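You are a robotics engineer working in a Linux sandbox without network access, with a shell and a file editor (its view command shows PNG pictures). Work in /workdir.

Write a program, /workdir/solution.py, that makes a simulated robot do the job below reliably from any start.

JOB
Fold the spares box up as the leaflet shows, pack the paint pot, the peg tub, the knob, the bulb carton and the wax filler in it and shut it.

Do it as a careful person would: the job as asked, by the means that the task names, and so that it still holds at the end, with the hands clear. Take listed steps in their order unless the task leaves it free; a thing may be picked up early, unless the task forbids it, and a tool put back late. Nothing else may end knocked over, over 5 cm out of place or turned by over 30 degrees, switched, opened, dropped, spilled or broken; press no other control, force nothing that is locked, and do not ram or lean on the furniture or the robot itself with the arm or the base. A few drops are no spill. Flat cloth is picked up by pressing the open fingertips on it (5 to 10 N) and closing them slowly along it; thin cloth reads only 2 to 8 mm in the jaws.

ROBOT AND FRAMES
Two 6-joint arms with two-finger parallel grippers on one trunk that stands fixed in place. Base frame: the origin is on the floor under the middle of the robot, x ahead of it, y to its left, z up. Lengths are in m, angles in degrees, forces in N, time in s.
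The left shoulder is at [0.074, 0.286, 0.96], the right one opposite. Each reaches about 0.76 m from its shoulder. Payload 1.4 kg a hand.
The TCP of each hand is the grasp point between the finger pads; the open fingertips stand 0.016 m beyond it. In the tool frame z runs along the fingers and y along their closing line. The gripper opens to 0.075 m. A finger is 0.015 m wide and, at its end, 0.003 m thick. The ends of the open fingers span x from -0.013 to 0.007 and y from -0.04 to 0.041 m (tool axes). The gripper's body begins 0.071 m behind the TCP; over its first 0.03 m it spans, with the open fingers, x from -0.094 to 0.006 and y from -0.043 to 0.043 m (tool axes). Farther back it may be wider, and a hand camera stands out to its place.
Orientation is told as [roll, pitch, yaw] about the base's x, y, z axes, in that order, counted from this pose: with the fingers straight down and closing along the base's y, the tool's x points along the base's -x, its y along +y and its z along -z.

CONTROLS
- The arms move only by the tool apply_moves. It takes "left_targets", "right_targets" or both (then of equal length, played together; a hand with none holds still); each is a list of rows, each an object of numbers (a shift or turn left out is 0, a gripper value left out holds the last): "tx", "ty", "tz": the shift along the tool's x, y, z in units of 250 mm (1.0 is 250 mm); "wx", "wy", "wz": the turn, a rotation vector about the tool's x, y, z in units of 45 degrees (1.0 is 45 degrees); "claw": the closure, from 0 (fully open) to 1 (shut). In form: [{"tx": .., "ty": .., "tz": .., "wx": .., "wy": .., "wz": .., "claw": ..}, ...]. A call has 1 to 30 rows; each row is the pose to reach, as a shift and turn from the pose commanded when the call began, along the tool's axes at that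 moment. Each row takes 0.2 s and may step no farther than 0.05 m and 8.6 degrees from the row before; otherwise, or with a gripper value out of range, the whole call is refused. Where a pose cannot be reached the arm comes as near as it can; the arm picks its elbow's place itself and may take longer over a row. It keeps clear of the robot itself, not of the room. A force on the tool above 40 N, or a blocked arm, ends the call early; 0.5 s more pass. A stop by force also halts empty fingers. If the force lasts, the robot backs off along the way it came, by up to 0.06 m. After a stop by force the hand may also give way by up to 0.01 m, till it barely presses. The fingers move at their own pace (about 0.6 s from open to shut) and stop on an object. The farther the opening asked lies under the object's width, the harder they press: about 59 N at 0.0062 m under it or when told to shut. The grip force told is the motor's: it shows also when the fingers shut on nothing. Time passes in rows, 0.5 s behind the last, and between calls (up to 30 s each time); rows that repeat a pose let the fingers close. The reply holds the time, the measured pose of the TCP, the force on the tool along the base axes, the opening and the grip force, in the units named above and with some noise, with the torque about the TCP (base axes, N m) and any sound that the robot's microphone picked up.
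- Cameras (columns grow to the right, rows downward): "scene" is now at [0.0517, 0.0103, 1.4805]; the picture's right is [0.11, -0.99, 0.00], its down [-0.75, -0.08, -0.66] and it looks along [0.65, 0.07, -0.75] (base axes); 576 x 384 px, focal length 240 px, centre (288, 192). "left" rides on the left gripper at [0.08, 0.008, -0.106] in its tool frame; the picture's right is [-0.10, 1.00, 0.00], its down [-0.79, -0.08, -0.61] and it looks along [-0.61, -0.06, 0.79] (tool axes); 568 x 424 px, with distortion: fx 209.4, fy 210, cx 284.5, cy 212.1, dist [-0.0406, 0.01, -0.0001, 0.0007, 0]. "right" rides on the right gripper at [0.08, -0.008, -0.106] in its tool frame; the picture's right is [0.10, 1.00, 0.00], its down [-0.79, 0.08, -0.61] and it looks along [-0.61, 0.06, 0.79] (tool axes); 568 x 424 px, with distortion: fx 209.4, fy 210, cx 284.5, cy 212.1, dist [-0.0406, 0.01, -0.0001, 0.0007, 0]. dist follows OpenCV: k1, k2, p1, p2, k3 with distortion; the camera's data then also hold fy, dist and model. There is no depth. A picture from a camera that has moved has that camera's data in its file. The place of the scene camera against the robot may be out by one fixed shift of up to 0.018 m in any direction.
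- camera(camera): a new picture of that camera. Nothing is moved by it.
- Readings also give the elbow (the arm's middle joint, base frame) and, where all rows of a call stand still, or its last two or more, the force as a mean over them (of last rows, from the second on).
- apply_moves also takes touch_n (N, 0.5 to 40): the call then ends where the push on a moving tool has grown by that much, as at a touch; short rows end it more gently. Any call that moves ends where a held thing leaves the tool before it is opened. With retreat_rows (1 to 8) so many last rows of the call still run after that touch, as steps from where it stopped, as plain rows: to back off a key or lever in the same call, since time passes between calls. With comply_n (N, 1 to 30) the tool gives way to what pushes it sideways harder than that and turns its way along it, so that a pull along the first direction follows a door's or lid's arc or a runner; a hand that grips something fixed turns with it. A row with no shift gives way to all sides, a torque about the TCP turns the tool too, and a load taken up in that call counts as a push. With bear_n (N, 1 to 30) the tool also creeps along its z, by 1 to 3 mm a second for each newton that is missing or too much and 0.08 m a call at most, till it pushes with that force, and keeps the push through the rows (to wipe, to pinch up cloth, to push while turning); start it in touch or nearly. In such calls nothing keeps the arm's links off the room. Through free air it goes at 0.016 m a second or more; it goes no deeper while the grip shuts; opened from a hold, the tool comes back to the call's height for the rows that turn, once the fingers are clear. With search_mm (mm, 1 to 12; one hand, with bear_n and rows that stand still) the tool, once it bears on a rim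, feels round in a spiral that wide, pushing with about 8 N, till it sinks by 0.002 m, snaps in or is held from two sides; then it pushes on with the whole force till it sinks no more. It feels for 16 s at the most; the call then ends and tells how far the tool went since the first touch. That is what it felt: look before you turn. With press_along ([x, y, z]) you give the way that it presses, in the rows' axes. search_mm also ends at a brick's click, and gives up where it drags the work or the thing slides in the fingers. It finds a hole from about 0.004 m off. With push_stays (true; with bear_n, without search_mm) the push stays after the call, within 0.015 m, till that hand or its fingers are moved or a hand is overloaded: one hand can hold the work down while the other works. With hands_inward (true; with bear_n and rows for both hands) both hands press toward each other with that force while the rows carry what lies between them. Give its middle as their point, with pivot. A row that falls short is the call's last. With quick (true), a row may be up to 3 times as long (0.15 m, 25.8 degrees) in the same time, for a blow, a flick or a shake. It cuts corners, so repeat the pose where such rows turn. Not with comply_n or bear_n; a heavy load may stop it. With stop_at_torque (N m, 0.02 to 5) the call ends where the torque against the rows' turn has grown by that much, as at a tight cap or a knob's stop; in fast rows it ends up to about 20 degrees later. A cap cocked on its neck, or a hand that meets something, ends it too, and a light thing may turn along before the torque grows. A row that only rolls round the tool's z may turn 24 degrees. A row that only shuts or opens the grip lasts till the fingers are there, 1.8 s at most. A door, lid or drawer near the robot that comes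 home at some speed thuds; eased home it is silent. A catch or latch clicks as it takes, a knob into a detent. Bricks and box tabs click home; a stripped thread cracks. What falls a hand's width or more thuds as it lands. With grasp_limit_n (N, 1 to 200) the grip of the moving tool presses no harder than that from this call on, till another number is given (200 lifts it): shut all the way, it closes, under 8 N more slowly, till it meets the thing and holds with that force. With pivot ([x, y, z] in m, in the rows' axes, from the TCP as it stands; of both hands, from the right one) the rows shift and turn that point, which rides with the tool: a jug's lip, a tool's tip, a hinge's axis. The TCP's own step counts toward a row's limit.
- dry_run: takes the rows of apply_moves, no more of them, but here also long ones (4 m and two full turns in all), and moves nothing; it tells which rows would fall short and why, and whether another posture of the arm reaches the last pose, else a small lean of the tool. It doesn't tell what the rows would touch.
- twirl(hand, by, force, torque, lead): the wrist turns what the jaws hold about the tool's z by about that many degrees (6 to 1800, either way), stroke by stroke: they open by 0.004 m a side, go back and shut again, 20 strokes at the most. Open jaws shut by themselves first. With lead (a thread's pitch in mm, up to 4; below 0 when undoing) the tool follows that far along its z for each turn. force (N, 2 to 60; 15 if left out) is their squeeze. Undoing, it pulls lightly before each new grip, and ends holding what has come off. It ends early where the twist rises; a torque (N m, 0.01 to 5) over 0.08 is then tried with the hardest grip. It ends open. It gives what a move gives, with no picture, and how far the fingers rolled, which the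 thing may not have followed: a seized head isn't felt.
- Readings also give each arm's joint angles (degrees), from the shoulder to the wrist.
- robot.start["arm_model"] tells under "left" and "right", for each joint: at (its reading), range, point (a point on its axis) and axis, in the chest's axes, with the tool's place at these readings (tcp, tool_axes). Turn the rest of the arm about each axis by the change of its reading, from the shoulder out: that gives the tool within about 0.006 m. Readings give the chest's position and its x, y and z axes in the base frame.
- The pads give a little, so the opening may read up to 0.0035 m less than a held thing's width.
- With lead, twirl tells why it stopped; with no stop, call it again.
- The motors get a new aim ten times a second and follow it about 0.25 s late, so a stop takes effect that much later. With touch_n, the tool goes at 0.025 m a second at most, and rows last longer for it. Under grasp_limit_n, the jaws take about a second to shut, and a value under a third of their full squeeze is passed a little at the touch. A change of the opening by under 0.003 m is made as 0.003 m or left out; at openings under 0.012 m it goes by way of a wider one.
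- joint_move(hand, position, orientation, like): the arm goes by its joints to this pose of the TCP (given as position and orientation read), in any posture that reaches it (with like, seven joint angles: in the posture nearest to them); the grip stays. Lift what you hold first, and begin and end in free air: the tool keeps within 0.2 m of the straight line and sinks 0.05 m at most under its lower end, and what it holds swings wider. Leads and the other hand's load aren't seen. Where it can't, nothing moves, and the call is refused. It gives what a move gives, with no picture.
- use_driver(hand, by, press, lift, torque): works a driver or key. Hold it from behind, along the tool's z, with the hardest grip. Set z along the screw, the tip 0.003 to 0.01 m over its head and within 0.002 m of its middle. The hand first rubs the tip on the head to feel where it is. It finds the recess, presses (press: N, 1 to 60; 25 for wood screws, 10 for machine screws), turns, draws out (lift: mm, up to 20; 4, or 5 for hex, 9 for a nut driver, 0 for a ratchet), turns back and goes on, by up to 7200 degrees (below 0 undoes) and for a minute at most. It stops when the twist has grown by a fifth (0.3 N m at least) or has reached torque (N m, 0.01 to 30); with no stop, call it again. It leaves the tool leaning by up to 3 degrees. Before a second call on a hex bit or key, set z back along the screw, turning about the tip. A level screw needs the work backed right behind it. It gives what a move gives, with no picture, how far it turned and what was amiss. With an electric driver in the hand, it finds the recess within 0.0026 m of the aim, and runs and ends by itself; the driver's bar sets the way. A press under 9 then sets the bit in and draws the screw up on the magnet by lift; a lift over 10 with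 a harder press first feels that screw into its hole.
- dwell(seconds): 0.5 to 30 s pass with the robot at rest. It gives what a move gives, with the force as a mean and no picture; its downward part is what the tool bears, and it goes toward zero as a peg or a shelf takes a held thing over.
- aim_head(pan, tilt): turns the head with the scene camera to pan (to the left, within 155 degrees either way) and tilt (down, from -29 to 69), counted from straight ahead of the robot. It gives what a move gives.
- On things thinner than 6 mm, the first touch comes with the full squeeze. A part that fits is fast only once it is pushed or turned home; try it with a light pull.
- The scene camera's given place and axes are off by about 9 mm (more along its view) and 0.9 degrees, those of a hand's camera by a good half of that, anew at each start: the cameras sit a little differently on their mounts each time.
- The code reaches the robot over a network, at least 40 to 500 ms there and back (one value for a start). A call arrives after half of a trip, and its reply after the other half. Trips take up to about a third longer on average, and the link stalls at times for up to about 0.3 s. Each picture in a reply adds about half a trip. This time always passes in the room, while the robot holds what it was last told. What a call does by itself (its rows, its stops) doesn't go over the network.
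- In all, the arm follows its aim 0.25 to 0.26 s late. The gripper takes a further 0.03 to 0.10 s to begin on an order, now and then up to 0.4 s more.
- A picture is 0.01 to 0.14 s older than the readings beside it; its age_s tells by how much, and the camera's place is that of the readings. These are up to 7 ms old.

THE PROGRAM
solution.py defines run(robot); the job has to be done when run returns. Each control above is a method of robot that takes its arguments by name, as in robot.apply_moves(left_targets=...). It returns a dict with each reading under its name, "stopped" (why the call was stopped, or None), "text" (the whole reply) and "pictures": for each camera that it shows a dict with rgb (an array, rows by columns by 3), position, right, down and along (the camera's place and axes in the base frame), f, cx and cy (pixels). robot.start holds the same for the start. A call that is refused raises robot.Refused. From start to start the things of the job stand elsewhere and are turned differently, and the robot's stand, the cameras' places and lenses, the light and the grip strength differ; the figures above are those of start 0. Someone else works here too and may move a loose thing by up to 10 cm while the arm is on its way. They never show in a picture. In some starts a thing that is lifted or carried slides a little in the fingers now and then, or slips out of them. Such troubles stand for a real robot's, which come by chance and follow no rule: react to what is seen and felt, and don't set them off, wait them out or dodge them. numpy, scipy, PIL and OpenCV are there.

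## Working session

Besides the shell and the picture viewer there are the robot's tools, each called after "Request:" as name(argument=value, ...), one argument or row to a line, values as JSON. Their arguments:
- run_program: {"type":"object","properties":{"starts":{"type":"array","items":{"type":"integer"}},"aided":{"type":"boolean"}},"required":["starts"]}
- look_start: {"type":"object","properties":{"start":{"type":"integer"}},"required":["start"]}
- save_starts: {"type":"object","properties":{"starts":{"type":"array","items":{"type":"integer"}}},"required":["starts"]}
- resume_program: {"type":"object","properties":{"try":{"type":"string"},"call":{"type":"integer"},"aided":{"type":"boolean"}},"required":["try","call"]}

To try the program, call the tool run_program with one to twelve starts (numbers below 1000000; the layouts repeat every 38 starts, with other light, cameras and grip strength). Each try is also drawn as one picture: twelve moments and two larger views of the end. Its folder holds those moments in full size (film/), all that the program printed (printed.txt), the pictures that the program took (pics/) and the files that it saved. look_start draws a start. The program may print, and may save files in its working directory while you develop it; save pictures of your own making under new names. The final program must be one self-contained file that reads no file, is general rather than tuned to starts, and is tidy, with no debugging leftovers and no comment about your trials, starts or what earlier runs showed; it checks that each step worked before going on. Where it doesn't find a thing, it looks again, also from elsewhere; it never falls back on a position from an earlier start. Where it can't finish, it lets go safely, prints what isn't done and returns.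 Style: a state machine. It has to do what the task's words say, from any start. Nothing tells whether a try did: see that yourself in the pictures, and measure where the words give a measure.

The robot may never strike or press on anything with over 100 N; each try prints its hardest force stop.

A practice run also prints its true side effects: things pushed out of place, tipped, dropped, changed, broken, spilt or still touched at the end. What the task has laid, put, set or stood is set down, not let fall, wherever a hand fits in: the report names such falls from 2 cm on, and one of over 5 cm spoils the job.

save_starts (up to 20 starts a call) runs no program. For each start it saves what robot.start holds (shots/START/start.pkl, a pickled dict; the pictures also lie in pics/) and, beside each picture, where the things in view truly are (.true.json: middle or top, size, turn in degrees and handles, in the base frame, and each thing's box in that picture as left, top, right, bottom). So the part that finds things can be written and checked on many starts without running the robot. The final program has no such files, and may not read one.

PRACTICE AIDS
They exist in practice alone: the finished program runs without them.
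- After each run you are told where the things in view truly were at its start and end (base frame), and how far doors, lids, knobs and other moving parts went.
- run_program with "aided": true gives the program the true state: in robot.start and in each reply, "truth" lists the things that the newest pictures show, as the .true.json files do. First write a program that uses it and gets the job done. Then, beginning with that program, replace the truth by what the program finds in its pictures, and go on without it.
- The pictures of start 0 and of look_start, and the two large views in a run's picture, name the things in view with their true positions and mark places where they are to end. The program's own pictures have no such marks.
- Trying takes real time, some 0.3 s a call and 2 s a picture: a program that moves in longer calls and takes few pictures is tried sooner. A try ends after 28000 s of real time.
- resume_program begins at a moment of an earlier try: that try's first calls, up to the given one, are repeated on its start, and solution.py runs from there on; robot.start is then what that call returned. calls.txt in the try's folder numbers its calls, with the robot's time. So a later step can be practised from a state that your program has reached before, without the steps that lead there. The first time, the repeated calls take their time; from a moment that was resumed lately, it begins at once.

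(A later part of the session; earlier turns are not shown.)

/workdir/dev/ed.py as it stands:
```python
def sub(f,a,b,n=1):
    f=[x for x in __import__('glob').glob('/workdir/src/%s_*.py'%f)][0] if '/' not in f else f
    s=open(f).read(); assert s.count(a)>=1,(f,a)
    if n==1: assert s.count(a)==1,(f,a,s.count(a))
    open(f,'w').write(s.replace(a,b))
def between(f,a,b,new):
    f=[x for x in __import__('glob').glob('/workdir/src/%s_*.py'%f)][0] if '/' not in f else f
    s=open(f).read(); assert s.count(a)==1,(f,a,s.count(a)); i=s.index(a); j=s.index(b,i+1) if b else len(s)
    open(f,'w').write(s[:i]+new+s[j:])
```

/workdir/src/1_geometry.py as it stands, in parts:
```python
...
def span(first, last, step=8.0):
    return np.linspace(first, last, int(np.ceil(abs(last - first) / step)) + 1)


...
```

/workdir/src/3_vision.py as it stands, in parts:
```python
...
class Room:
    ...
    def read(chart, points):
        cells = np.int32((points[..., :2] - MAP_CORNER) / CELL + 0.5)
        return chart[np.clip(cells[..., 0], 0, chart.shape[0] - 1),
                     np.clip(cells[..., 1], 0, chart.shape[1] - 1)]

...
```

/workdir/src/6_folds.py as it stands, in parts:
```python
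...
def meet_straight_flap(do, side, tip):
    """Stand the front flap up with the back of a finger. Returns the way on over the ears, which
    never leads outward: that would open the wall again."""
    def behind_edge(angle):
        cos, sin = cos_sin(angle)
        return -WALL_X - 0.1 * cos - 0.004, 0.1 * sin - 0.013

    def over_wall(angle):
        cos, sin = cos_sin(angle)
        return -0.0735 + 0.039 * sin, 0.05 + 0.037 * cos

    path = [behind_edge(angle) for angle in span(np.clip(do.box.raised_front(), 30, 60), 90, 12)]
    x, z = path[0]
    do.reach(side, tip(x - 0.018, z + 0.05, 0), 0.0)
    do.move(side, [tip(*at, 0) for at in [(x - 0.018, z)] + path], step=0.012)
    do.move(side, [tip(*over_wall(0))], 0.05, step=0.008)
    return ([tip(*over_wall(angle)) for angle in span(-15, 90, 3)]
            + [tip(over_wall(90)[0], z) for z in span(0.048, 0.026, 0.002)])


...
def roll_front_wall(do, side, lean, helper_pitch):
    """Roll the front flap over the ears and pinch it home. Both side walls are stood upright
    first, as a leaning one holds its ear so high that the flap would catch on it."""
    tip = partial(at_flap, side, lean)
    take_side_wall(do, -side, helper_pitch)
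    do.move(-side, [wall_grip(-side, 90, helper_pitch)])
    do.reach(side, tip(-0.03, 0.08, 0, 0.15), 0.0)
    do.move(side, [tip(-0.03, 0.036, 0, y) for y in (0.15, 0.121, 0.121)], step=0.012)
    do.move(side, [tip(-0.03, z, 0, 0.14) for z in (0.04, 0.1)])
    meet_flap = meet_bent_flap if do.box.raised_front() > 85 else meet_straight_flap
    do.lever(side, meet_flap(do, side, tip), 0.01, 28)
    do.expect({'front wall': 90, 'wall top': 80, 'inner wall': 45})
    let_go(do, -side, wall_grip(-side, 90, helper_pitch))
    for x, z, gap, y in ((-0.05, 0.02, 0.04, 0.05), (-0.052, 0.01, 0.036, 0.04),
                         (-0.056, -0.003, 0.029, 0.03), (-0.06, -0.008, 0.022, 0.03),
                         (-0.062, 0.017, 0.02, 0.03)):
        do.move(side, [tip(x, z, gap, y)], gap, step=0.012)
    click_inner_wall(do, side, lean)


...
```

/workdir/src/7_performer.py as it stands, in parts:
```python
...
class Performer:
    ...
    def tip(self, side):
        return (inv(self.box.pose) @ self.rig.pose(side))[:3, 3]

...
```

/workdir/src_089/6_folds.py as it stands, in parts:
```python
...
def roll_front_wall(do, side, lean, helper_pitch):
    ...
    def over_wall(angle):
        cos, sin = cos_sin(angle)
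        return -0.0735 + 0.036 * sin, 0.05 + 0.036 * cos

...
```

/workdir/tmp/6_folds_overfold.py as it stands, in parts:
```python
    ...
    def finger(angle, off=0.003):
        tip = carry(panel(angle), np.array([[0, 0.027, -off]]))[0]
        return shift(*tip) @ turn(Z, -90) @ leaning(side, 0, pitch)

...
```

```bash
cd /workdir; ls runs | tail -30; cat dev/patch.py
```

```text
080_start36
081_start12
082_start12
083_start12
083_start19
083_start20
083_start30
083_start31
083_start36
084_start12
085_start31
086_start12
087_start12
088_start12
089_start40
089_start41
089_start43
089_start45
089_start50
089_start53
089_start61
089_start62
089_start64
089_start68
089_start71
089_start74
090_start43
091_start43
092_start43
093_start43
# ======================= DEV PATCH =======================
import builtins, pickle, time, base64, zlib, traceback
_LOG=open('log.txt','w')
def print(*a): builtins.print(*a,file=_LOG); _LOG.flush()
SHORT={'left side':'LS','right side':'RS','left front ear':'LFE','right front ear':'RFE','left back ear':'LBE','right back ear':'RBE','front wall':'FW','wall top':'WT','inner wall':'IW','back wall':'BW','lid':'LID','lid flap':'TK','left lid wing':'LW','right lid wing':'RW'}
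class D: pics=0; n=0; truth={}; G=None; looks=[]; job=None; last={}; t=0
class Proxy:
    def __init__(s,r): s._r=r; s.start=r.start; s.Refused=r.Refused
    def __getattr__(s,k):
        f=getattr(s._r,k)
        def g(**kw):
            D.n+=1; r=f(**kw); D.t=r.get('t',D.t)
            if k=='camera':
                for t in r.get('truth') or []: D.truth[t['name']]=dict(t,call=D.n)
                D.pics+=1; open('piclist.txt','a').write('%d %s\n'%(D.n,kw['camera']))
            else:
                x=[l for l in r['text'].split('\n') if l.strip() and not l.startswith(('left_','right_','chest','head','t:','left joints','right joints','stopped in','stops so far'))]
                if r.get('stopped') or x: print('  #%d'%D.n,k,r.get('stopped') or '',' / '.join(x)[:260])
            return r
        return g
def true_box(since):
    T={k:v for k,v in D.truth.items() if v['call']>since}
    if 'spares box' not in T: return None,{},0
    b=T['spares box']; A=[(0,0)]; B=[b['centre'][:2]]
    for n,p in (('left side',(0,.1065)),('right side',(0,-.1065)),('front wall',(-.0766,0)),('back wall',(.0766,0))):
        if 'spares box '+n in T: A.append(p); B.append(T['spares box '+n]['pivot'][:2])
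    A,B=np.array(A),np.array(B); yaw=b['yaw']+90
    if len(A)>2 and b['tilt']<3:
        a,c=A-A.mean(0),B-B.mean(0); yaw=np.degrees(np.arctan2((a[:,0]*c[:,1]-a[:,1]*c[:,0]).sum(),(a*c).sum()))
    P=placed(0,0,yaw); P[:2,3]=B.mean(0)-P[:2,:2]@A.mean(0)
    return (P if D.G is None else D.G@P),{k[11:]:v['now'] for k,v in T.items() if 'now' in v},b['tilt']
def fp(p): return '(%.3f %.3f %.1f)'%tuple(place_of(p))
def snap(tag='',always=True):
    n=D.n; D.job.rig.robot.camera(camera='scene'); P,A,tilt=true_box(n)
    ch={k:v for k,v in A.items() if abs(v-D.last.get(k,0))>2}; D.last.update(ch)
    mv=P is not None and distance_between(place_of(P),D.last.get('P',np.zeros(3)))>.004
    if mv: D.last['P']=place_of(P)
    if always or ch or mv: print('  #%d'%D.n,tag,fp(P) if mv else '','tilt %d'%tilt if tilt else '',' '.join('%s=%.0f'%(SHORT[k],v) for k,v in ch.items()))
_pic=Rig.picture
def picture(self,side=None):
    p=_pic(self,side); p.call=D.n; p.index=D.pics-1; p.side=side; return p
Rig.picture=picture
def watch(name):
    f=getattr(Performer,name)
    def g(self,*a,**k):
        before=self.box; n=D.n; pics=[]; op=self.rig.picture; err=None; t0=time.process_time()
        self.rig.picture=lambda side=None:(pics.append(op(side)),pics[-1])[1]
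        try: out=f(self,*a,**k)
        except Setback as e: err=e; out=None
        finally: del self.rig.picture
        if not pics:
            if err: raise err
            return out
        P,A,tilt=true_box(pics[0].call-1)
        D.looks.append(dict(kind=name,args=a,before=(before.pose,before.angles),after=(self.box.pose,self.box.angles),truth=(P,A,tilt),hands={s:(self.rig.pose(s),self.rig.gap(s),self.rig.joints(s)) for s in (1,-1)},
            pics=[dict(call=p.call,index=p.index,side=p.side,pose=p.pose,colours=p.colours,f=p.focal[0],fy=p.focal[1],cx=p.centre[0],cy=p.centre[1],dist=p.distortion) for p in pics]))
        pickle.dump(D.looks,open('looks.pkl','wb'))
        if P is None: print(' %s #%d'%(name,D.n),fp(self.box.pose),' '.join('%s=%.0f'%(SHORT[k],v) for k,v in self.box.angles.items() if k!='floor' and abs(v-before.angles[k])>3),err or '')
        else:
            d=(place_of(self.box.pose)-place_of(P))*[1e3,1e3,1]
            if name=='inspect' or err or abs(d).max()>3 or any(abs(self.box.angles[k]-v)>5 for k,v in A.items()): print(' %s #%d'%(name,D.n),fp(P),'err %.0f %.0f %.1f'%tuple(d),'tilt %d'%tilt if tilt else '',' '.join('%s=%.0f%s'%(SHORT[k],v,'(%+.0f)'%(self.box.angles[k]-v) if abs(self.box.angles[k]-v)>3 else '') for k,v in A.items() if abs(v-D.last.get(k,0))>2 or abs(self.box.angles[k]-v)>5),err or '')
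            D.last.update(A); D.last['P']=place_of(P)
            if OPT.get('truth'):
                self.box=Box(P if OPT['truth']>1 or err or abs(d).max()>6 else self.box.pose,before.angles|A); err=None
        if err: raise err
        return out
    setattr(Performer,name,g)
watch('look'); watch('inspect')
def trace(name):
    f=getattr(Performer,name)
    def g(self,side,*a,**k):
        try: return f(self,side,*a,**k)
        finally:
            if OPT.get('snap') and (OPT['snap']==1 or any(w==D.job.task or w in D.job.task for w in OPT['snap'].split(','))):
                r=self.rig; e=(inv(self.box.pose)@r.pose(side))[:3,3]-(inv(self.box.pose)@r.aim(side))[:3,3]; fr=traceback.extract_stack()[-2]
                snap('%s %s:%d %s lag%s g%.0f F%s'%(name,fr.name[:10],fr.lineno%100,'LR'[side<0],np.int32(np.round(e*1e3)),r.gap(side)*1e3,np.int32(r.reading[r.arms[side].name+'_contact_force'])),norm(e)>.008 and name=='move' or name in('grip','jaws') and .004<r.gap(side)<.02)
    setattr(Performer,name,g)
for _n in ('move','grip','push','jaws'): trace(_n)
_send=Rig.send; D.moves=[]
def send(self,paths,gap=None,**k):
    out=_send(self,paths,gap,**k)
    for side in paths: n=self.arms[side].name; D.moves.append((D.n,side,self.commanded[side],self.read_pose(side),self.reading[n+'_contact_force'],self.reading[n+'_ft_torque']))
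    return out
Rig.send=send
def save_state(job,state):
    r=job.rig; S=dict(state=state,n=D.n,G=D.G,rig={k:v for k,v in r.__dict__.items() if k not in('robot','reading','arms','picture')},arms={s:a.__dict__ for s,a in r.arms.items()},room=job.room.__dict__,box=(job.do.box.pose,job.do.box.angles),
        job={k:v for k,v in job.__dict__.items() if k not in('rig','room','planner','do','packer')},packed=job.packer.packed,last=job.packer.last_known)
    open('state_%03d.pkl'%D.n,'wb').write(zlib.compress(pickle.dumps(S)))
def stage(name):
    f=getattr(Job,name)
    def g(self):
        if name in('position','inspect','fold') or name.startswith(('pack','shut','pick')): save_state(self,name)
        if name in ('fold',): print('== %s #%d t=%.0f'%(self.task,D.n,D.t),fp(self.do.box.pose),*(self.style or {}).values())
        elif name not in('inspect','position'): print('== %s #%d t=%.0f'%(name,D.n,D.t))
        if name=='position' and OPT.get('until') in self.due: return None
        if name=='fold' and OPT.get('once') and D.last.get('folded'): return None
        if name=='fold': D.last['folded']=1
        out=f(self)
        if name=='fold' and OPT.get('once'): self.do.inspect(); return None
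        if name=='survey':
            P=true_box(0)[0]
            if P is not None: D.G=None; D.G=self.do.box.pose@inv(true_box(0)[0]); print('gauge',fp(D.G))
        return out
    g.__name__=name; setattr(Job,name,g)
for _n in [k for k,v in vars(Job).items() if callable(v) and v.__code__.co_argcount==1]: stage(_n)
_find=Packer.find
def find(self,name,pictures,*a):
    ok=_find(self,name,pictures,*a); t=D.truth.get(name); hand=pictures[0].side
    if t and t['call']>=pictures[0].call and ok and D.G is not None:
        c=carry(D.G,np.array([t['centre']])-[0,0,.74+SPARES[name].height/2])[0]; P=self.where(name); d=(P[:3,3]-c)*1e3
        y=wrap(place_of(P)[2]-t['yaw']-place_of(D.G)[2],180)*(not SPARES[name].round)
        if len(pictures)>1 or norm(d)>18: print('  find',name,len(pictures),hand,'err %.0f %.0f %.0f, %.0f'%(*d,y),'tilt %d'%t['tilt'] if t['tilt'] else '')
    elif not ok and (hand or t and t['call']>=pictures[0].call): print('  not seen',name,len(pictures),hand,'#%d'%D.n)
    return ok
Packer.find=find
_tr=Packer.transfer
def transfer(self,name,plan):
    v=plan.hold[:3,2]; print('  %s %s room %.0f worth %.0f head %d tilt %.0f %.0f'%(name,'LR'[plan.side<0],plan.room*1e3,plan.worth*1e3,plan.heading,*np.degrees(np.arcsin(v[:2]))),fp(self.where(name)),'->',fp(inv(self.do.box.pose)@plan.goal)); return _tr(self,name,plan)
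Packer.transfer=transfer
_ch=Planner.best_place
def best_place(self,step,styles,box,slides):
    r=_ch(self,step,styles,box,slides)
    print('  choose',*getattr(step,'keywords',{}).values(),'room %.0f'%(r[0]*1e3),'(%.3f %.3f %.0f)'%tuple(r[1]),*(r[2] or {}).values())
    return r
Planner.best_place=best_place
MOST_SETBACKS=OPT.get('setbacks',MOST_SETBACKS)
def run(robot):
    try:
        if STATE:
            S=pickle.loads(zlib.decompress(base64.b64decode(STATE))); job=D.job=Job.__new__(Job); r=job.rig=Rig.__new__(Rig); r.robot=Proxy(robot); r.sounds=''; r.__dict__.update(S['rig']); r.arms={s:Arm(s) for s in (1,-1)}
            for s in r.arms: r.arms[s].__dict__.update(S['arms'][s])
            D.G=S['G']; D.n=S['n']; r.wait(.5); job.room=Room.__new__(Room); job.room.__dict__=dict(tall=S['room']['to_tall']<0)|S['room']; job.planner=Planner(r,job.room); job.do=Performer(r,job.planner,Box(*S['box'])); job.__dict__.update(S['job']); job.tries['setbacks']=0
            job.packer=Packer(job.do); job.packer.packed=S.get('packed',{}); job.packer.last_known=S['last']
            if not isinstance(job.room.spares,dict): job.room.spares={n:shift(*c[:2],.012) for n,c in zip(SPARES,job.room.spares)}
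            if 'experiment' in globals(): save_state(job,S['state']); return experiment(job,job.do,r)
            job.run(getattr(job,OPT.get('state',S['state'])))
        else:
            job=D.job=Job(Proxy(robot)); job.run(job.survey)
    except Exception: print(traceback.format_exc()[-1500:])
    finally: pickle.dump(D.moves,open('moves.pkl','wb')); print('END #%d t=%.0f cpu=%.0f'%(D.n,D.t,time.process_time()))
```

```bash
cd /workdir && cut -c1-170 runs/089_start68/log.txt | head -50; echo ......; cut -c1-170 runs/089_start71/log.txt | head -50
```

```text
== survey #0 t=0
gauge (-0.001 0.002 0.2)
== calibrate #4 t=10
 inspect #49 (0.340 0.221 8.1) err 0 -1 -0.1   
  choose 1 room -16 (0.433 0.012 8) 20 0 15 0
  choose -1 room 8 (0.348 0.227 26) 38 -0.04 15 0.035
 inspect #87 (0.339 0.223 21.2) err -1 0 -0.1   
  choose 1 room -17 (0.386 0.127 20) 20 0 15 0
  choose -1 room 8 (0.348 0.227 26) 38 -0.04 15 0.035
 inspect #124 (0.340 0.226 22.5) err -0 -0 -0.1   
  choose 1 room -16 (0.396 0.122 22) 20 0 15 0
  choose -1 room 8 (0.348 0.227 26) 38 -0.04 15 0.035
 inspect #161 (0.341 0.229 22.7) err -2 1 -0.1   
  choose 1 room -16 (0.396 0.122 22) 20 0 15 0
  choose -1 room 8 (0.348 0.227 26) 38 -0.04 15 0.035
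 inspect #198 (0.345 0.229 25.0) err -1 -0 -0.2   
  choose 1 room -16 (0.401 0.127 24) 20 0 15 0
  choose -1 room 8 (0.348 0.227 26) 38 -0.04 15 0.035
 inspect #235 (0.344 0.232 25.0) err -1 -0 -0.2   
  choose 1 room -16 (0.401 0.127 24) 20 0 15 0
  choose -1 room 8 (0.348 0.227 26) 38 -0.04 15 0.035
 inspect #272 (0.343 0.232 25.2) err -2 0 -0.2   
  choose 1 room -16 (0.401 0.127 24) 20 0 15 0
  choose -1 room 8 (0.348 0.227 26) 38 -0.04 15 0.035
 inspect #309 (0.344 0.230 25.3) err -1 -0 -0.0   
  choose 1 room -16 (0.401 0.127 24) 20 0 15 0
  choose -1 room 8 (0.348 0.227 26) 38 -0.04 15 0.035
 inspect #346 (0.344 0.230 25.2) err -1 -0 -0.1   
  choose 1 room -16 (0.401 0.127 24) 20 0 15 0
  choose -1 room 8 (0.348 0.227 26) 38 -0.04 15 0.035
 inspect #383 (0.343 0.232 25.1) err -2 0 0.0   
  choose 1 room -16 (0.401 0.127 24) 20 0 15 0
  choose -1 room 8 (0.348 0.227 26) 38 -0.04 15 0.035
 inspect #420 (0.344 0.230 25.2) err -1 1 0.2   
  choose 1 room -16 (0.401 0.127 24) 20 0 15 0
  choose -1 room 8 (0.348 0.227 26) 38 -0.04 15 0.035
 inspect #457 (0.344 0.230 25.4) err -2 -0 -0.1   
  choose 1 room -16 (0.401 0.127 24) 20 0 15 0
  choose -1 room 8 (0.348 0.227 26) 38 -0.04 15 0.035
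 inspect #494 (0.345 0.225 25.5) err -2 0 0.1   
  choose 1 room -16 (0.406 0.127 26) 20 0 15 0
  choose -1 room 8 (0.348 0.227 26) 38 -0.04 15 0.035
== right side #494 t=1121 (0.344 0.226 25.6) 38 -0.04 15 0.035
  #507 apply_moves stopped in row 7 (right hand): the force on the tool passed its limit at 40 N (the readings are from after the stop); the commanded pose is now the mea
Setback: a move was stopped: stopped in row 7 (right hand): the force on the tool passed its limit at 40 N (the readings are from after the stop); the commanded pose is n
== recover #507 t=1171
 inspect #520 (0.348 0.225 25.2) err -2 1 0.1   
  choose 1 room -16 (0.401 0.127 24) 20 0 15 0
  choose -1 room 6 (0.348 0.222 26) 38 -0.04 0 0
== right side #520 t=1205 (0.346 0.225 25.4) 38 -0.04 0 0
......
== survey #0 t=0
gauge (0.001 -0.006 0.8)
== calibrate #4 t=8
 inspect #49 (0.363 0.233 25.4) err -1 1 -0.1   
  choose 1 room 8 (0.462 0.261 48) 30 0 40 -0.045
  choose -1 room 14 (0.345 0.233 40) 38 0 15 0.035
 inspect #87 (0.353 0.234 32.7) err -1 1 0.1   
  choose 1 room 8 (0.462 0.261 48) 30 0 40 -0.045
  choose -1 room 14 (0.345 0.233 40) 38 0 15 0.035
 inspect #125 (0.346 0.236 36.0) err -1 0 0.1   
  choose 1 room 8 (0.462 0.261 48) 30 0 40 -0.045
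  choose -1 room 14 (0.345 0.233 40) 38 0 15 0.035
 inspect #162 (0.342 0.237 37.1) err -1 1 0.0   
  choose 1 room 8 (0.462 0.261 48) 30 0 40 -0.045
  choose -1 room 14 (0.345 0.233 40) 38 0 15 0.035
 inspect #200 (0.340 0.235 38.3) err -1 -1 0.1   
  choose 1 room 8 (0.462 0.261 48) 30 0 40 -0.045
  choose -1 room 14 (0.345 0.233 40) 38 0 15 0.035
== right side #200 t=466 (0.339 0.234 38.3) 38 0 15 0.035
Setback: the left hand has slipped off the card.
== recover #213 t=518
 inspect #225 (0.343 0.235 37.1) err -1 1 0.0   
  choose 1 room 8 (0.462 0.261 48) 30 0 40 -0.045
  choose -1 room 12 (0.345 0.228 40) 30 -0.04 15 0.035
== right side #225 t=550 (0.342 0.236 37.1) 38 0 0 0
Setback: the left hand has slipped off the card.
== recover #239 t=609
 inspect #251 (0.343 0.235 37.0) err -2 0 0.1   
  choose 1 room 8 (0.462 0.261 48) 30 0 40 -0.045
  choose -1 room 12 (0.345 0.228 40) 30 -0.04 15 0.035
 inspect #289 (0.341 0.232 38.7) err -0 0 -0.0   
  choose 1 room 8 (0.462 0.261 48) 30 0 40 -0.045
  choose -1 room 12 (0.345 0.228 40) 30 -0.04 15 0.035
== right side #289 t=727 (0.340 0.232 38.7) 38 0 15 0.035
Setback: the left hand has slipped off the card.
== recover #302 t=777
 inspect #314 (0.344 0.232 37.4) err -1 1 0.3   
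  choose 1 room 8 (0.462 0.261 48) 30 0 40 -0.045
  choose -1 room 12 (0.345 0.228 40) 30 -0.04 15 0.035
 inspect #351 (0.346 0.228 38.6) err -1 1 0.1   
  choose 1 room 8 (0.462 0.261 48) 30 0 40 -0.045
  choose -1 room 12 (0.345 0.228 40) 30 -0.04 15 0.035
== right side #351 t=895 (0.346 0.229 38.7) 30 -0.04 15 0.035
Setback: the left hand has slipped off the card.
== recover #364 t=947
 inspect #376 (0.351 0.228 37.3) err -1 0 -0.1   
  choose 1 room 8 (0.462 0.261 48) 30 0 40 -0.045
  choose -1 room 11 (0.367 0.193 30) 30 -0.04 15 0
== right side #376 t=979 (0.349 0.228 37.2) 38 0 30 0.035
Setback: the left hand has slipped off the card.
```

```bash
cd /workdir && for r in 089_start41 089_start43 089_start45; do echo $r; grep -n -A7 "== inner wall" runs/$r/log.txt | cut -c1-190 | head -30; done; echo; cut -c1-200 runs/092_start43/log.txt | head -70; cat runs/093_start43/log.txt | cut -c1-250
```

```text
089_start41
46:== inner wall #440 t=972 (0.430 0.166 13.4) 1 10 15
47-  #460 apply_moves  left hand out of reach, approached as far as the arm can: row 3 (row 3: the arm would meet the other arm; short by 0.003 m and 0.0 degrees)
48-  #461 apply_moves  left hand out of reach, approached as far as the arm can: row 1 (row 1: the arm would meet the other arm; short by 0.007 m and 1.0 degrees)
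49-  #462 apply_moves  left hand out of reach, approached as far as the arm can: row 1 (row 1: the arm would meet the other arm; short by 0.008 m and 1.0 degrees)
50-  #463 apply_moves  left hand out of reach, approached as far as the arm can: row 1 (row 1: the arm would meet the other arm; short by 0.007 m and 1.0 degrees)
51-  #464 apply_moves  left hand out of reach, approached as far as the arm can: row 1 (row 1: the arm would meet the other arm; short by 0.007 m and 1.0 degrees)
52-  #465 apply_moves  left hand out of reach, approached as far as the arm can: row 1 (row 1: the arm would meet the other arm; short by 0.007 m and 0.0 degrees)
53-  #466 apply_moves  left hand out of reach, approached as far as the arm can: row 1 (row 1: the arm would meet the other arm; short by 0.008 m and 0.0 degrees)
--
71:== inner wall #527 t=1138 (0.440 0.131 23.9) -1 10 0
72- look #530 (0.441 0.130 24.1) err 2 -3 0.3  WT=14(+6) IW=1(-7) 
73-  #564 apply_moves stopped in row 2 (right hand): the held thing left the tool; the commanded pose is now the measured one 
74-  #565 apply_moves stopped in row 4 (right hand): the held thing left the tool; the commanded pose is now the measured one 
75-  #566 apply_moves stopped in row 3 (right hand): the held thing left the tool; the commanded pose is now the measured one 
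76-  #567 apply_moves stopped in row 3 (right hand): the held thing left the tool; the commanded pose is now the measured one 
77-  #568 apply_moves stopped in row 3 (right hand): the held thing left the tool; the commanded pose is now the measured one 
78-  #569 apply_moves stopped in row 3 (right hand): the held thing left the tool; the commanded pose is now the measured one 
--
91:== inner wall #615 t=1286 (0.433 0.118 33.0) -1 10 -15
92- look #618 (0.434 0.118 32.8) err 2 -3 0.5  WT=8(+28) IW=29(-28) 
93-Setback: the jaws read 0 mm where they should hold the card.
94-== recover #643 t=1332
95- inspect #654 (0.434 0.113 32.9) err -3 -0 0.2  FW=41 WT=15(+36) IW=36(-36) RFE=78 
96:== inner wall #654 t=1356 (0.431 0.113 33.2) -1 10 15
97- look #657 (0.434 0.113 32.9) err -2 -2 0.4  LBE=81(-5) WT=15(+36) IW=36(-36) 
98-  #676 apply_moves  right hand out of reach, approached as far as the arm can: row 1 (row 1: the arm would meet the other arm; short by 0.005 m and 0.0 degrees)
99-  #677 apply_moves  right hand out of reach, approached as far as the arm can: row 1 (row 1: the arm would meet the other arm; short by 0.008 m and 0.0 degrees)
100-  #678 apply_moves  right hand out of reach, approached as far as the arm can: row 1 (row 1: the arm would meet the other arm; short by 0.008 m and 0.0 degrees)
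101-  #679 apply_moves  right hand out of reach, approached as far as the arm can: row 1 (row 1: the arm would meet the other arm; short by 0.007 m and 0.0 degrees)
102-  #680 apply_moves  right hand out of reach, approached as far as the arm can: row 1 (row 1: the arm would meet the other arm; short by 0.006 m and 0.0 degrees)
089_start43
32:== inner wall #362 t=865 (0.415 0.150 31.3) -1 10 0
33-Setback: the jaws read 0 mm where they should hold the card.
34-== recover #404 t=929
35- inspect #415 (0.451 0.173 33.4) err -1 1 -0.7  LS=80 LFE=82(-12) FW=52 WT=55(+13) IW=8(-8) 
36-  choose room 28 (0.419 0.146 32) -1 10 -15
37- look #418 (0.451 0.173 33.4) err 0 -0 -1.0  LFE=82(-12) WT=55(+10) IW=8(-9) RFE=82(-17) 
38- inspect #431 (0.421 0.150 32.7) err 0 3 -0.4  LFE=82(-17) WT=55(+16) IW=8(-9) RFE=82(-23) RS=80 
39-== right front ear #431 t=992 (0.422 0.152 32.3) 0 20
--
45:== inner wall #457 t=1046 (0.422 0.160 41.6) -1 10 -15
46- look #460 (0.422 0.159 41.9) err 1 1 -0.2  WT=14(+11) IW=1(-5) 
47-  #495 apply_moves stopped in row 3 (right hand): the held thing left the tool; the commanded pose is now the measured one 
48-  #518 apply_moves  heard: click, click
49- inspect #529 (0.415 0.166 41.9) err -3 1 -0.5  LS=89 LFE=90 FW=90 WT=79 IW=100 
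50-  choose lid flap room 28 (0.336 -0.007 50) 38 1 ('front', 20)
51- inspect #545 (0.337 -0.005 49.9) err -3 -0 -0.5   
52-== lid flap #545 t=1200 (0.334 -0.006 49.4) 38 1 ('front', 20)
089_start45
28:== inner wall #328 t=733 (0.437 -0.047 7.9) 1 10 0
29-  #342 apply_moves  left hand out of reach, approached as far as the arm can: row 1 (row 1: the arm would meet the other arm; short by 0.006 m and 1.0 degrees)
30-  #343 apply_moves  left hand out of reach, approached as far as the arm can: row 1 (row 1: the arm would meet the other arm; short by 0.011 m and 2.0 degrees)
31-  #344 apply_moves  left hand out of reach, approached as far as the arm can: row 1 (row 1: the arm would meet the other arm; short by 0.012 m and 2.0 degrees)
32-  #345 apply_moves  left hand out of reach, approached as far as the arm can: row 1 (row 1: the arm would meet the other arm; short by 0.013 m and 3.0 degrees)
33-Setback: a move was stopped: out of reach.
34-== recover #345 t=757
35- inspect #360 (0.525 -0.046 -2.2) err -2 0 -0.4  RFE=78 LS=72 LFE=73 FW=51(-32) WT=1(+54) RS=78 
--
39:== inner wall #376 t=828 (0.505 -0.026 -32.4) 1 0 -15
40-  #415 apply_moves stopped in row 1 (left hand): the held thing left the tool; the commanded pose is now the measured one 
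41-  #430 apply_moves  heard: click, click
42- inspect #441 (0.513 -0.026 -32.1) err -1 -2 -0.1  RFE=90 LS=89 LFE=90 FW=90 WT=80 IW=99 RS=89 
43-== right lid wing #441 t=927 (0.512 -0.028 -32.2) 30 0 ('front', 0)
44- look #449 (0.514 -0.027 -31.9) err -5 1 -0.0   
45- inspect #471 (0.528 -0.023 -30.8) err -2 -3 -0.4  RW=53 
46-  choose lid flap room 28 (0.382 -0.083 88) 30 1 ('side', 5)

== inner wall #363 t=866 (0.415 0.150 31.3) -1 10 0
  #372 move roll_front:2 L lag[ 1 -1  3] g2 F[0 1 2]   LS=89 LFE=85
  #375 move roll_front:4 R lag[ 1 -5  2] g0 F[ 0 -1  1]   RS=76 RBE=82
  #380 move meet_strai:82 R lag[-11  -1   3] g0 F[-3 -1  0]   LFE=89 FW=78 WT=5 IW=4 RFE=86
  #382 move meet_strai:83 R lag[-5 -3 -1] g50 F[2 3 0]   FW=86 RFE=88
  #384 push lever:85 R lag[-10  -3  -1] g50 F[-4 -5  0] (0.419 0.150 32.8)  
  #386 push lever:85 R lag[-12  -3  -1] g50 F[0 0 0]   FW=90 RFE=90
  #390 push lever:85 R lag[-24  -6  -3] g50 F[-2 -3  0] (0.421 0.151 33.6)  WT=8
  #392 push lever:85 R lag[-30  -6  -4] g50 F[-5 -4  1] (0.422 0.152 34.5)  WT=10 IW=8
  #394 push lever:85 R lag[-32  -6  -3] g50 F[-5 -4  1] (0.424 0.154 35.2)  LFE=91 WT=13 IW=11
  #396 push lever:85 R lag[-36  -6  -1] g49 F[-7 -6  1]   LFE=97 WT=16 RFE=93
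  #398 push lever:85 R lag[-37  -5   1] g49 F[-7 -6  2] (0.425 0.155 36.0)  LFE=104 WT=23 IW=13
  #400 push lever:85 R lag[-31  -4   6] g49 F[-8 -5  3]   LFE=107 WT=38 RFE=99
  #402 push lever:85 R lag[-18  -3  13] g50 F[-3 -2  5]   WT=53 RFE=104 RS=80
  #404 push lever:85 R lag[-5 -1 20] g50 F[-1  0  5]   WT=64 RFE=106 RS=83
  #406 push lever:85 R lag[ 6  1 22] g50 F[-1 -1  6]   LFE=99 WT=81 RS=89
  #408 push lever:85 R lag[ 9  1 25] g50 F[0 1 8]   WT=88 RFE=102 RS=91
  #410 push lever:85 R lag[ 9  2 30] g50 F[-3 -2  8]   IW=19
  #416 push lever:85 R lag[16  3 40] g50 F[ 1  1 12]   LFE=97 IW=22
  #420 push lever:85 R lag[25  5 45] g50 F[-1  0  9]   IW=27 RFE=99
  #422 push lever:85 R lag[25  4 22] g50 F[0 1 2] (0.420 0.152 32.9)  LFE=89 FW=87 WT=92 IW=30 RFE=89
  #429 move roll_front:13 R lag[-4 -6 -7] g42 F[-1 -1  0] (0.403 0.149 31.8) tilt 2 LS=86 WT=33 IW=96 RS=86
  #431 move roll_front:13 R lag[-2 -5  2] g39 F[0 0 0] (0.400 0.160 31.9) tilt 1 WT=19 IW=112
  #433 move roll_front:13 R lag[ 1 -7  6] g39 F[ 0 -1  2] (0.399 0.168 31.4)  WT=12 IW=118
  #435 move roll_front:13 R lag[ 1 -7 11] g38 F[0 0 3]   
  #437 move roll_front:13 R lag[-4 -7 -8] g38 F[ 1  1 -1] (0.393 0.165 31.7) tilt 1 WT=10 IW=121
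Setback: the jaws read 38 mm where they should hold the card.
== recover #439 t=922
 inspect #451 (0.399 0.166 33.2) err -3 3 -0.3  LS=80 LFE=82(-28) FW=52(-4) WT=27(+51) IW=71(-50) 
  choose room 28 (0.494 0.165 8) -1 20 0
 look #454 (0.399 0.166 33.2) err 1 2 -0.7  LFE=82(-27) FW=52(-5) WT=27(+49) IW=71(-51) 
  #460 move slide:64 L lag[-1  2  2] g2 F[-5 -1  0] (0.490 0.167 8.8)  LS=82
 inspect #472 (0.490 0.167 8.8) err 1 2 -0.4  LFE=82(-28) WT=27(+41) IW=71(-44) RFE=82(-7) RS=80 
== inner wall #472 t=989 (0.492 0.169 8.3) -1 20 0
END #472 t=989 cpu=12
(0.425 0.155 36.0) 0 {'LS': 90, 'IW': 13, 'WT': 23, 'LBE': 81, 'FW': 91, 'BW': 6, 'LW': 1, 'LID': -1, 'RW': 1, 'TK': 0, 'LFE': 104, 'RS': 76, 'RBE': 82, 'RFE': 95}
spares box {'centre': [0.412, 0.148, 0.741], 'size': [0.213, 0.153, 0.003], 'tilt': 0, 'call': 402}
spares box left side {'centre': [0.351, 0.235, 0.765], 'axis': [0.82, 0.57, 0.0], 'pivot': [0.351, 0.235, 0.741], 'now': 90.0, 'call': 402}
spares box left back ear {'centre': [0.43, 0.258, 0.765], 'axis': [0.0, 0.0, -1.0], 'pivot': [0.411, 0.277, 0.766], 'now': 81.3, 'call': 402}
spares box left lid wing {'centre': [0.506, 0.36, 0.754], 'axis': [0.82, 0.57, 0.09], 'pivot': [0.514, 0.343, 0.753], 'now': 1.3, 'call': 402}
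spares box left front ear {'centre': [0.314, 0.175, 0.765], 'axis': [0.0, 0.0, 1.0], 'pivot': [0.291, 0.193, 0.766], 'now': 104.5, 'call': 402}
1 [[-1.0, 0.027, 0.006, 0.002], [0.027, 1.0, -0.009, 0.104], [-0.006, -0.009, -1.0, 0.024]] 0.0022 [2.1, 1.7, 0.8] [-0.24, 0.33, 0.54]
-1 [[-0.052, -0.999, 0.005, -0.082], [-0.984, 0.052, 0.168, -0.061], [-0.168, 0.004, -0.986, 0.079]] 0.0495 [-4.2, -3.8, 3.0] [-0.05, 0.02, -0.04]
END #402 t=898 cpu=0
```

```bash
cd /workdir
python3 - <<'E'
exec(open('dev/ed.py').read())
sub('6','''    """Stand the front flap up with the back of a finger. Returns the way on over the ears, which
    never leads outward: that would open the wall again."""''','''    """Stand the front flap up with the back of a finger. Returns the way on over the ears."""''')
sub('6','return -0.0735 + 0.039 * sin, 0.05 + 0.037 * cos','return -0.0735 + 0.036 * sin, 0.05 + 0.036 * cos')
sub('6','''    return ([tip(*over_wall(angle)) for angle in span(-15, 90, 3)]
            + [tip(over_wall(90)[0], z) for z in span(0.048, 0.026, 0.002)])''','''    return [tip(*over_wall(angle)) for angle in span(-15, 132, 3)]''')
sub('6','for y in (0.15, 0.121, 0.121)]','for y in (0.15, 0.107, 0.107)]')
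E
ls runs/092_start43/state*; dev/build truth=1 snap=1 once=1 resume=092_start43:363
```

```text
runs/092_start43/state_363.pkl
runs/092_start43/state_444.pkl
runs/092_start43/state_451.pkl
runs/092_start43/state_465.pkl
runs/092_start43/state_472.pkl
/workdir/runs/092_start43/state_363.pkl fold
```

Request:
resume_program(
  try="092_start43",
  call=363,
  aided=true,
)

```text
start 43: the program ran to its end; ended at 963 s after 105 calls; force stops 0; side effects: none; picture: runs/094_start43/film.png
truly, at the start (base frame, m): spares box middle [0.411, 0.16, 0.741], turned -59.0 degrees; paint pot middle [0.542, -0.094, 0.77], turned 60.0 degrees; spares box inside top [0.412, 0.161, 0.743], turned -59.0 degrees; peg tub middle [0.603, -0.033, 0.765], turned 60.0 degrees; knob middle [0.617, -0.138, 0.766], turned 60.0 degrees; bulb carton middle [0.684, -0.082, 0.768], turned 68.0 degrees; wax filler middle [0.716, -0.172, 0.762], turned 55.0 degrees; spares box front wall middle [0.325, 0.108, 0.741], turned to -0.0 degrees (shut 90.0, open 0.0); spares box wall top middle [0.302, 0.094, 0.741], turned to -0.0 degrees (shut 90.0, open 0.0); spares box inner wall middle [0.28, 0.08, 0.741], turned to 0.0 degrees (shut 90.0, open 0.0); spares box left front ear middle [0.256, 0.218, 0.741], turned to -0.0 degrees (shut 90.0, open 0.0); spares box right front ear middle [0.391, -0.004, 0.741], turned to -0.0 degrees (shut 90.0, open 0.0); spares box left side middle [0.343, 0.271, 0.741], turned to 0.0 degrees (shut 90.0, open 0.0); spares box right side middle [0.478, 0.049, 0.741], turned to 0.0 degrees (shut 90.0, open 0.0); spares box back wall middle [0.496, 0.212, 0.741], turned to -0.0 degrees (shut 90.0, open 0.0); spares box left back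 ear middle [0.428, 0.323, 0.741], turned to 0.0 degrees (shut 90.0, open 0.0)
truly, at the end (base frame, m): spares box middle [0.393, 0.163, 0.741], turned -58.0 degrees; paint pot middle [0.542, -0.094, 0.77], turned 60.0 degrees; spares box inside top [0.394, 0.164, 0.743], turned -58.0 degrees; peg tub middle [0.603, -0.033, 0.765], turned 60.0 degrees; knob middle [0.617, -0.138, 0.766], turned 60.0 degrees; bulb carton middle [0.684, -0.082, 0.768], turned 68.0 degrees; wax filler middle [0.716, -0.172, 0.762], turned 55.0 degrees; box leaflet middle [0.35, 0.608, 0.873], turned -56.0 degrees; spares box left side middle [0.336, 0.254, 0.765], turned to 88.8 degrees (shut 90.0, open 0.0); spares box left back ear middle [0.415, 0.273, 0.765], turned to 81.0 degrees (shut 90.0, open 0.0); spares box left lid wing middle [0.497, 0.37, 0.751], turned to 1.3 degrees (shut 90.0, open 0.0); spares box wall top middle [0.331, 0.124, 0.789], turned to 79.4 degrees (shut 90.0, open 0.0); spares box inner wall middle [0.334, 0.126, 0.767], turned to 99.6 degrees (shut 90.0, open 0.0); spares box front wall middle [0.328, 0.122, 0.765], turned to 89.5 degrees (shut 90.0, open 0.0)
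truly, parts that move: spares box front wall turns from 90 (shut) to 0 (open) degrees: -0 at the start, -0 to 91.2 on the way, 89.5 at the end; spares box wall top turns from 90 (shut) to 0 (open) degrees: -0 at the start, -0 to 98.2 on the way, 79.4 at the end; spares box inner wall turns from 90 (shut) to 0 (open) degrees: 0 at the start, 0 to 107.6 on the way, 99.6 at the end; spares box left front ear turns from 90 (shut) to 0 (open) degrees: -0 at the start, -0 to 104.9 on the way, 89.6 at the end; spares box right front ear turns from 90 (shut) to 0 (open) degrees: -0 at the start, -0 to 102.8 on the way, 89.6 at the end; spares box left side turns from 90 (shut) to 0 (open) degrees: 0 at the start, 0 to 90 on the way, 88.8 at the end; spares box right side turns from 90 (shut) to 0 (open) degrees: 0 at the start, 0 to 90.4 on the way, 88.8 at the end; spares box back wall turns from 90 (shut) to 0 (open) degrees: -0 at the start, -0 to 6.1 on the way, 5.2 at the end
```

```bash
cd /workdir && cut -c1-150 runs/094_start43/log.txt | head -70; dev/build truth=1 snap=1 once=1 resume=092_start43:472
```

```text
== inner wall #364 t=867 (0.415 0.150 31.3) -1 10 0
  #369 move take:78 L lag[2 1 3] g40 F[0 0 2]   RFE=81
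  #373 move roll_front:0 L lag[ 1 -1  3] g2 F[-2  1  2]   LS=89 LFE=85
  #376 move roll_front:2 R lag[ 1 -9  4] g0 F[-1 -3  0]   RFE=86 RS=90
  #378 move roll_front:3 R lag[-1 -2 -7] g0 F[ 0  1 -1]   RFE=82 RS=80
  #381 move meet_strai:81 R lag[-13  -1   5] g0 F[-4 -3  0]   LFE=89 FW=78 WT=5 IW=4 RFE=86
  #383 move meet_strai:82 R lag[-6 -2 -1] g50 F[-3 -2  0]   FW=86 RFE=89
  #387 push lever:83 R lag[-13  -4  -2] g50 F[-1  0  1]   FW=90
  #389 push lever:83 R lag[-18  -5  -2] g50 F[-5 -5  0] (0.419 0.150 33.1)  RFE=91
  #391 push lever:83 R lag[-23  -5  -1] g50 F[-5 -5  0]   WT=9 IW=7
  #393 push lever:83 R lag[-29  -6  -1] g50 F[0 0 2] (0.421 0.152 34.2)  
  #395 push lever:83 R lag[-32  -5  -1] g50 F[-8 -6  2]   LFE=92 WT=14 IW=11
  #397 push lever:83 R lag[-35  -5   2] g49 F[-6 -4  2] (0.423 0.154 35.2)  LFE=96 WT=16
  #399 push lever:83 R lag[-35  -4   4] g49 F[-5 -3  3]   LFE=103 WT=26 RFE=95
  #401 push lever:83 R lag[-27  -3  10] g50 F[-3 -1  4]   WT=38 RFE=97
  #403 push lever:83 R lag[-19  -2  18] g50 F[-1  0  4]   WT=46 IW=13
  #405 push lever:83 R lag[-13  -1  17] g50 F[0 0 4]   WT=61 RFE=102 RS=83
  #407 push lever:83 R lag[ 2  1 24] g50 F[-1  0  5]   WT=71 RS=85
  #409 push lever:83 R lag[15  2 25] g50 F[-1 -1  6]   LFE=90 WT=89 RS=90
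  #411 push lever:83 R lag[30  5 27] g50 F[-2 -1  7]   WT=97 IW=18 RFE=93
  #413 push lever:83 R lag[39  7 27] g50 F[2 3 7]   IW=30
  #415 push lever:83 R lag[44  7 26] g50 F[0 0 7] (0.422 0.153 34.2)  IW=34
  #417 jaws let_go:87 L lag[ 2 -2  2] g25 F[0 0 0]   RFE=90
  #422 move roll_front:11 R lag[ 1 -6  8] g40 F[-1 -1  2] (0.414 0.148 31.4)  IW=27
  #424 move roll_front:11 R lag[ 5 -8 16] g37 F[-2 -3  3] (0.416 0.156 31.4)  IW=32
  #426 move roll_front:11 R lag[  6 -14  23] g29 F[-1 -4  6] (0.419 0.160 31.3)  IW=45
  #428 move roll_front:11 R lag[  5 -14  27] g20 F[ 0 -4  8]   IW=60
  #430 move roll_front:11 R lag[  6 -14   4] g20 F[0 0 0]   
  #432 grip click_inne:18 R lag[  8 -12   7] g16 F[0 0 3] (0.423 0.165 30.9) tilt 2 WT=86 IW=78
  #434 jaws click_inne:20 R lag[ 7 -7  7] g27 F[1 0 1] (0.418 0.166 29.9)  IW=62
  #440 push press:52 R lag[14 -3 15] g27 F[-2 -4  3]   WT=88 IW=64
  #442 push press:52 R lag[16 -1 15] g26 F[3 3 1] (0.414 0.164 28.9)  WT=92
  #446 jaws pinch:18 R lag[-2 -3 -1] g8 F[0 0 0] (0.408 0.170 33.0) tilt 1 WT=73 IW=108
  #448 jaws click_inne:23 R lag[-4 -3 -1] g9 F[-2 -4  0]  tilt 1 
  #450 push press:52 R lag[29  9 41] g9 F[-2 -3 12]   WT=76 IW=104
  #453 apply_moves  heard: click, click
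  #454 push press:52 R lag[45 15 58] g9 F[-1  0 18]   WT=80 IW=101
 inspect #468 (0.406 0.170 33.1) err -3 2 -0.6   
END #468 t=962 cpu=2
/workdir/runs/092_start43/state_472.pkl fold
```

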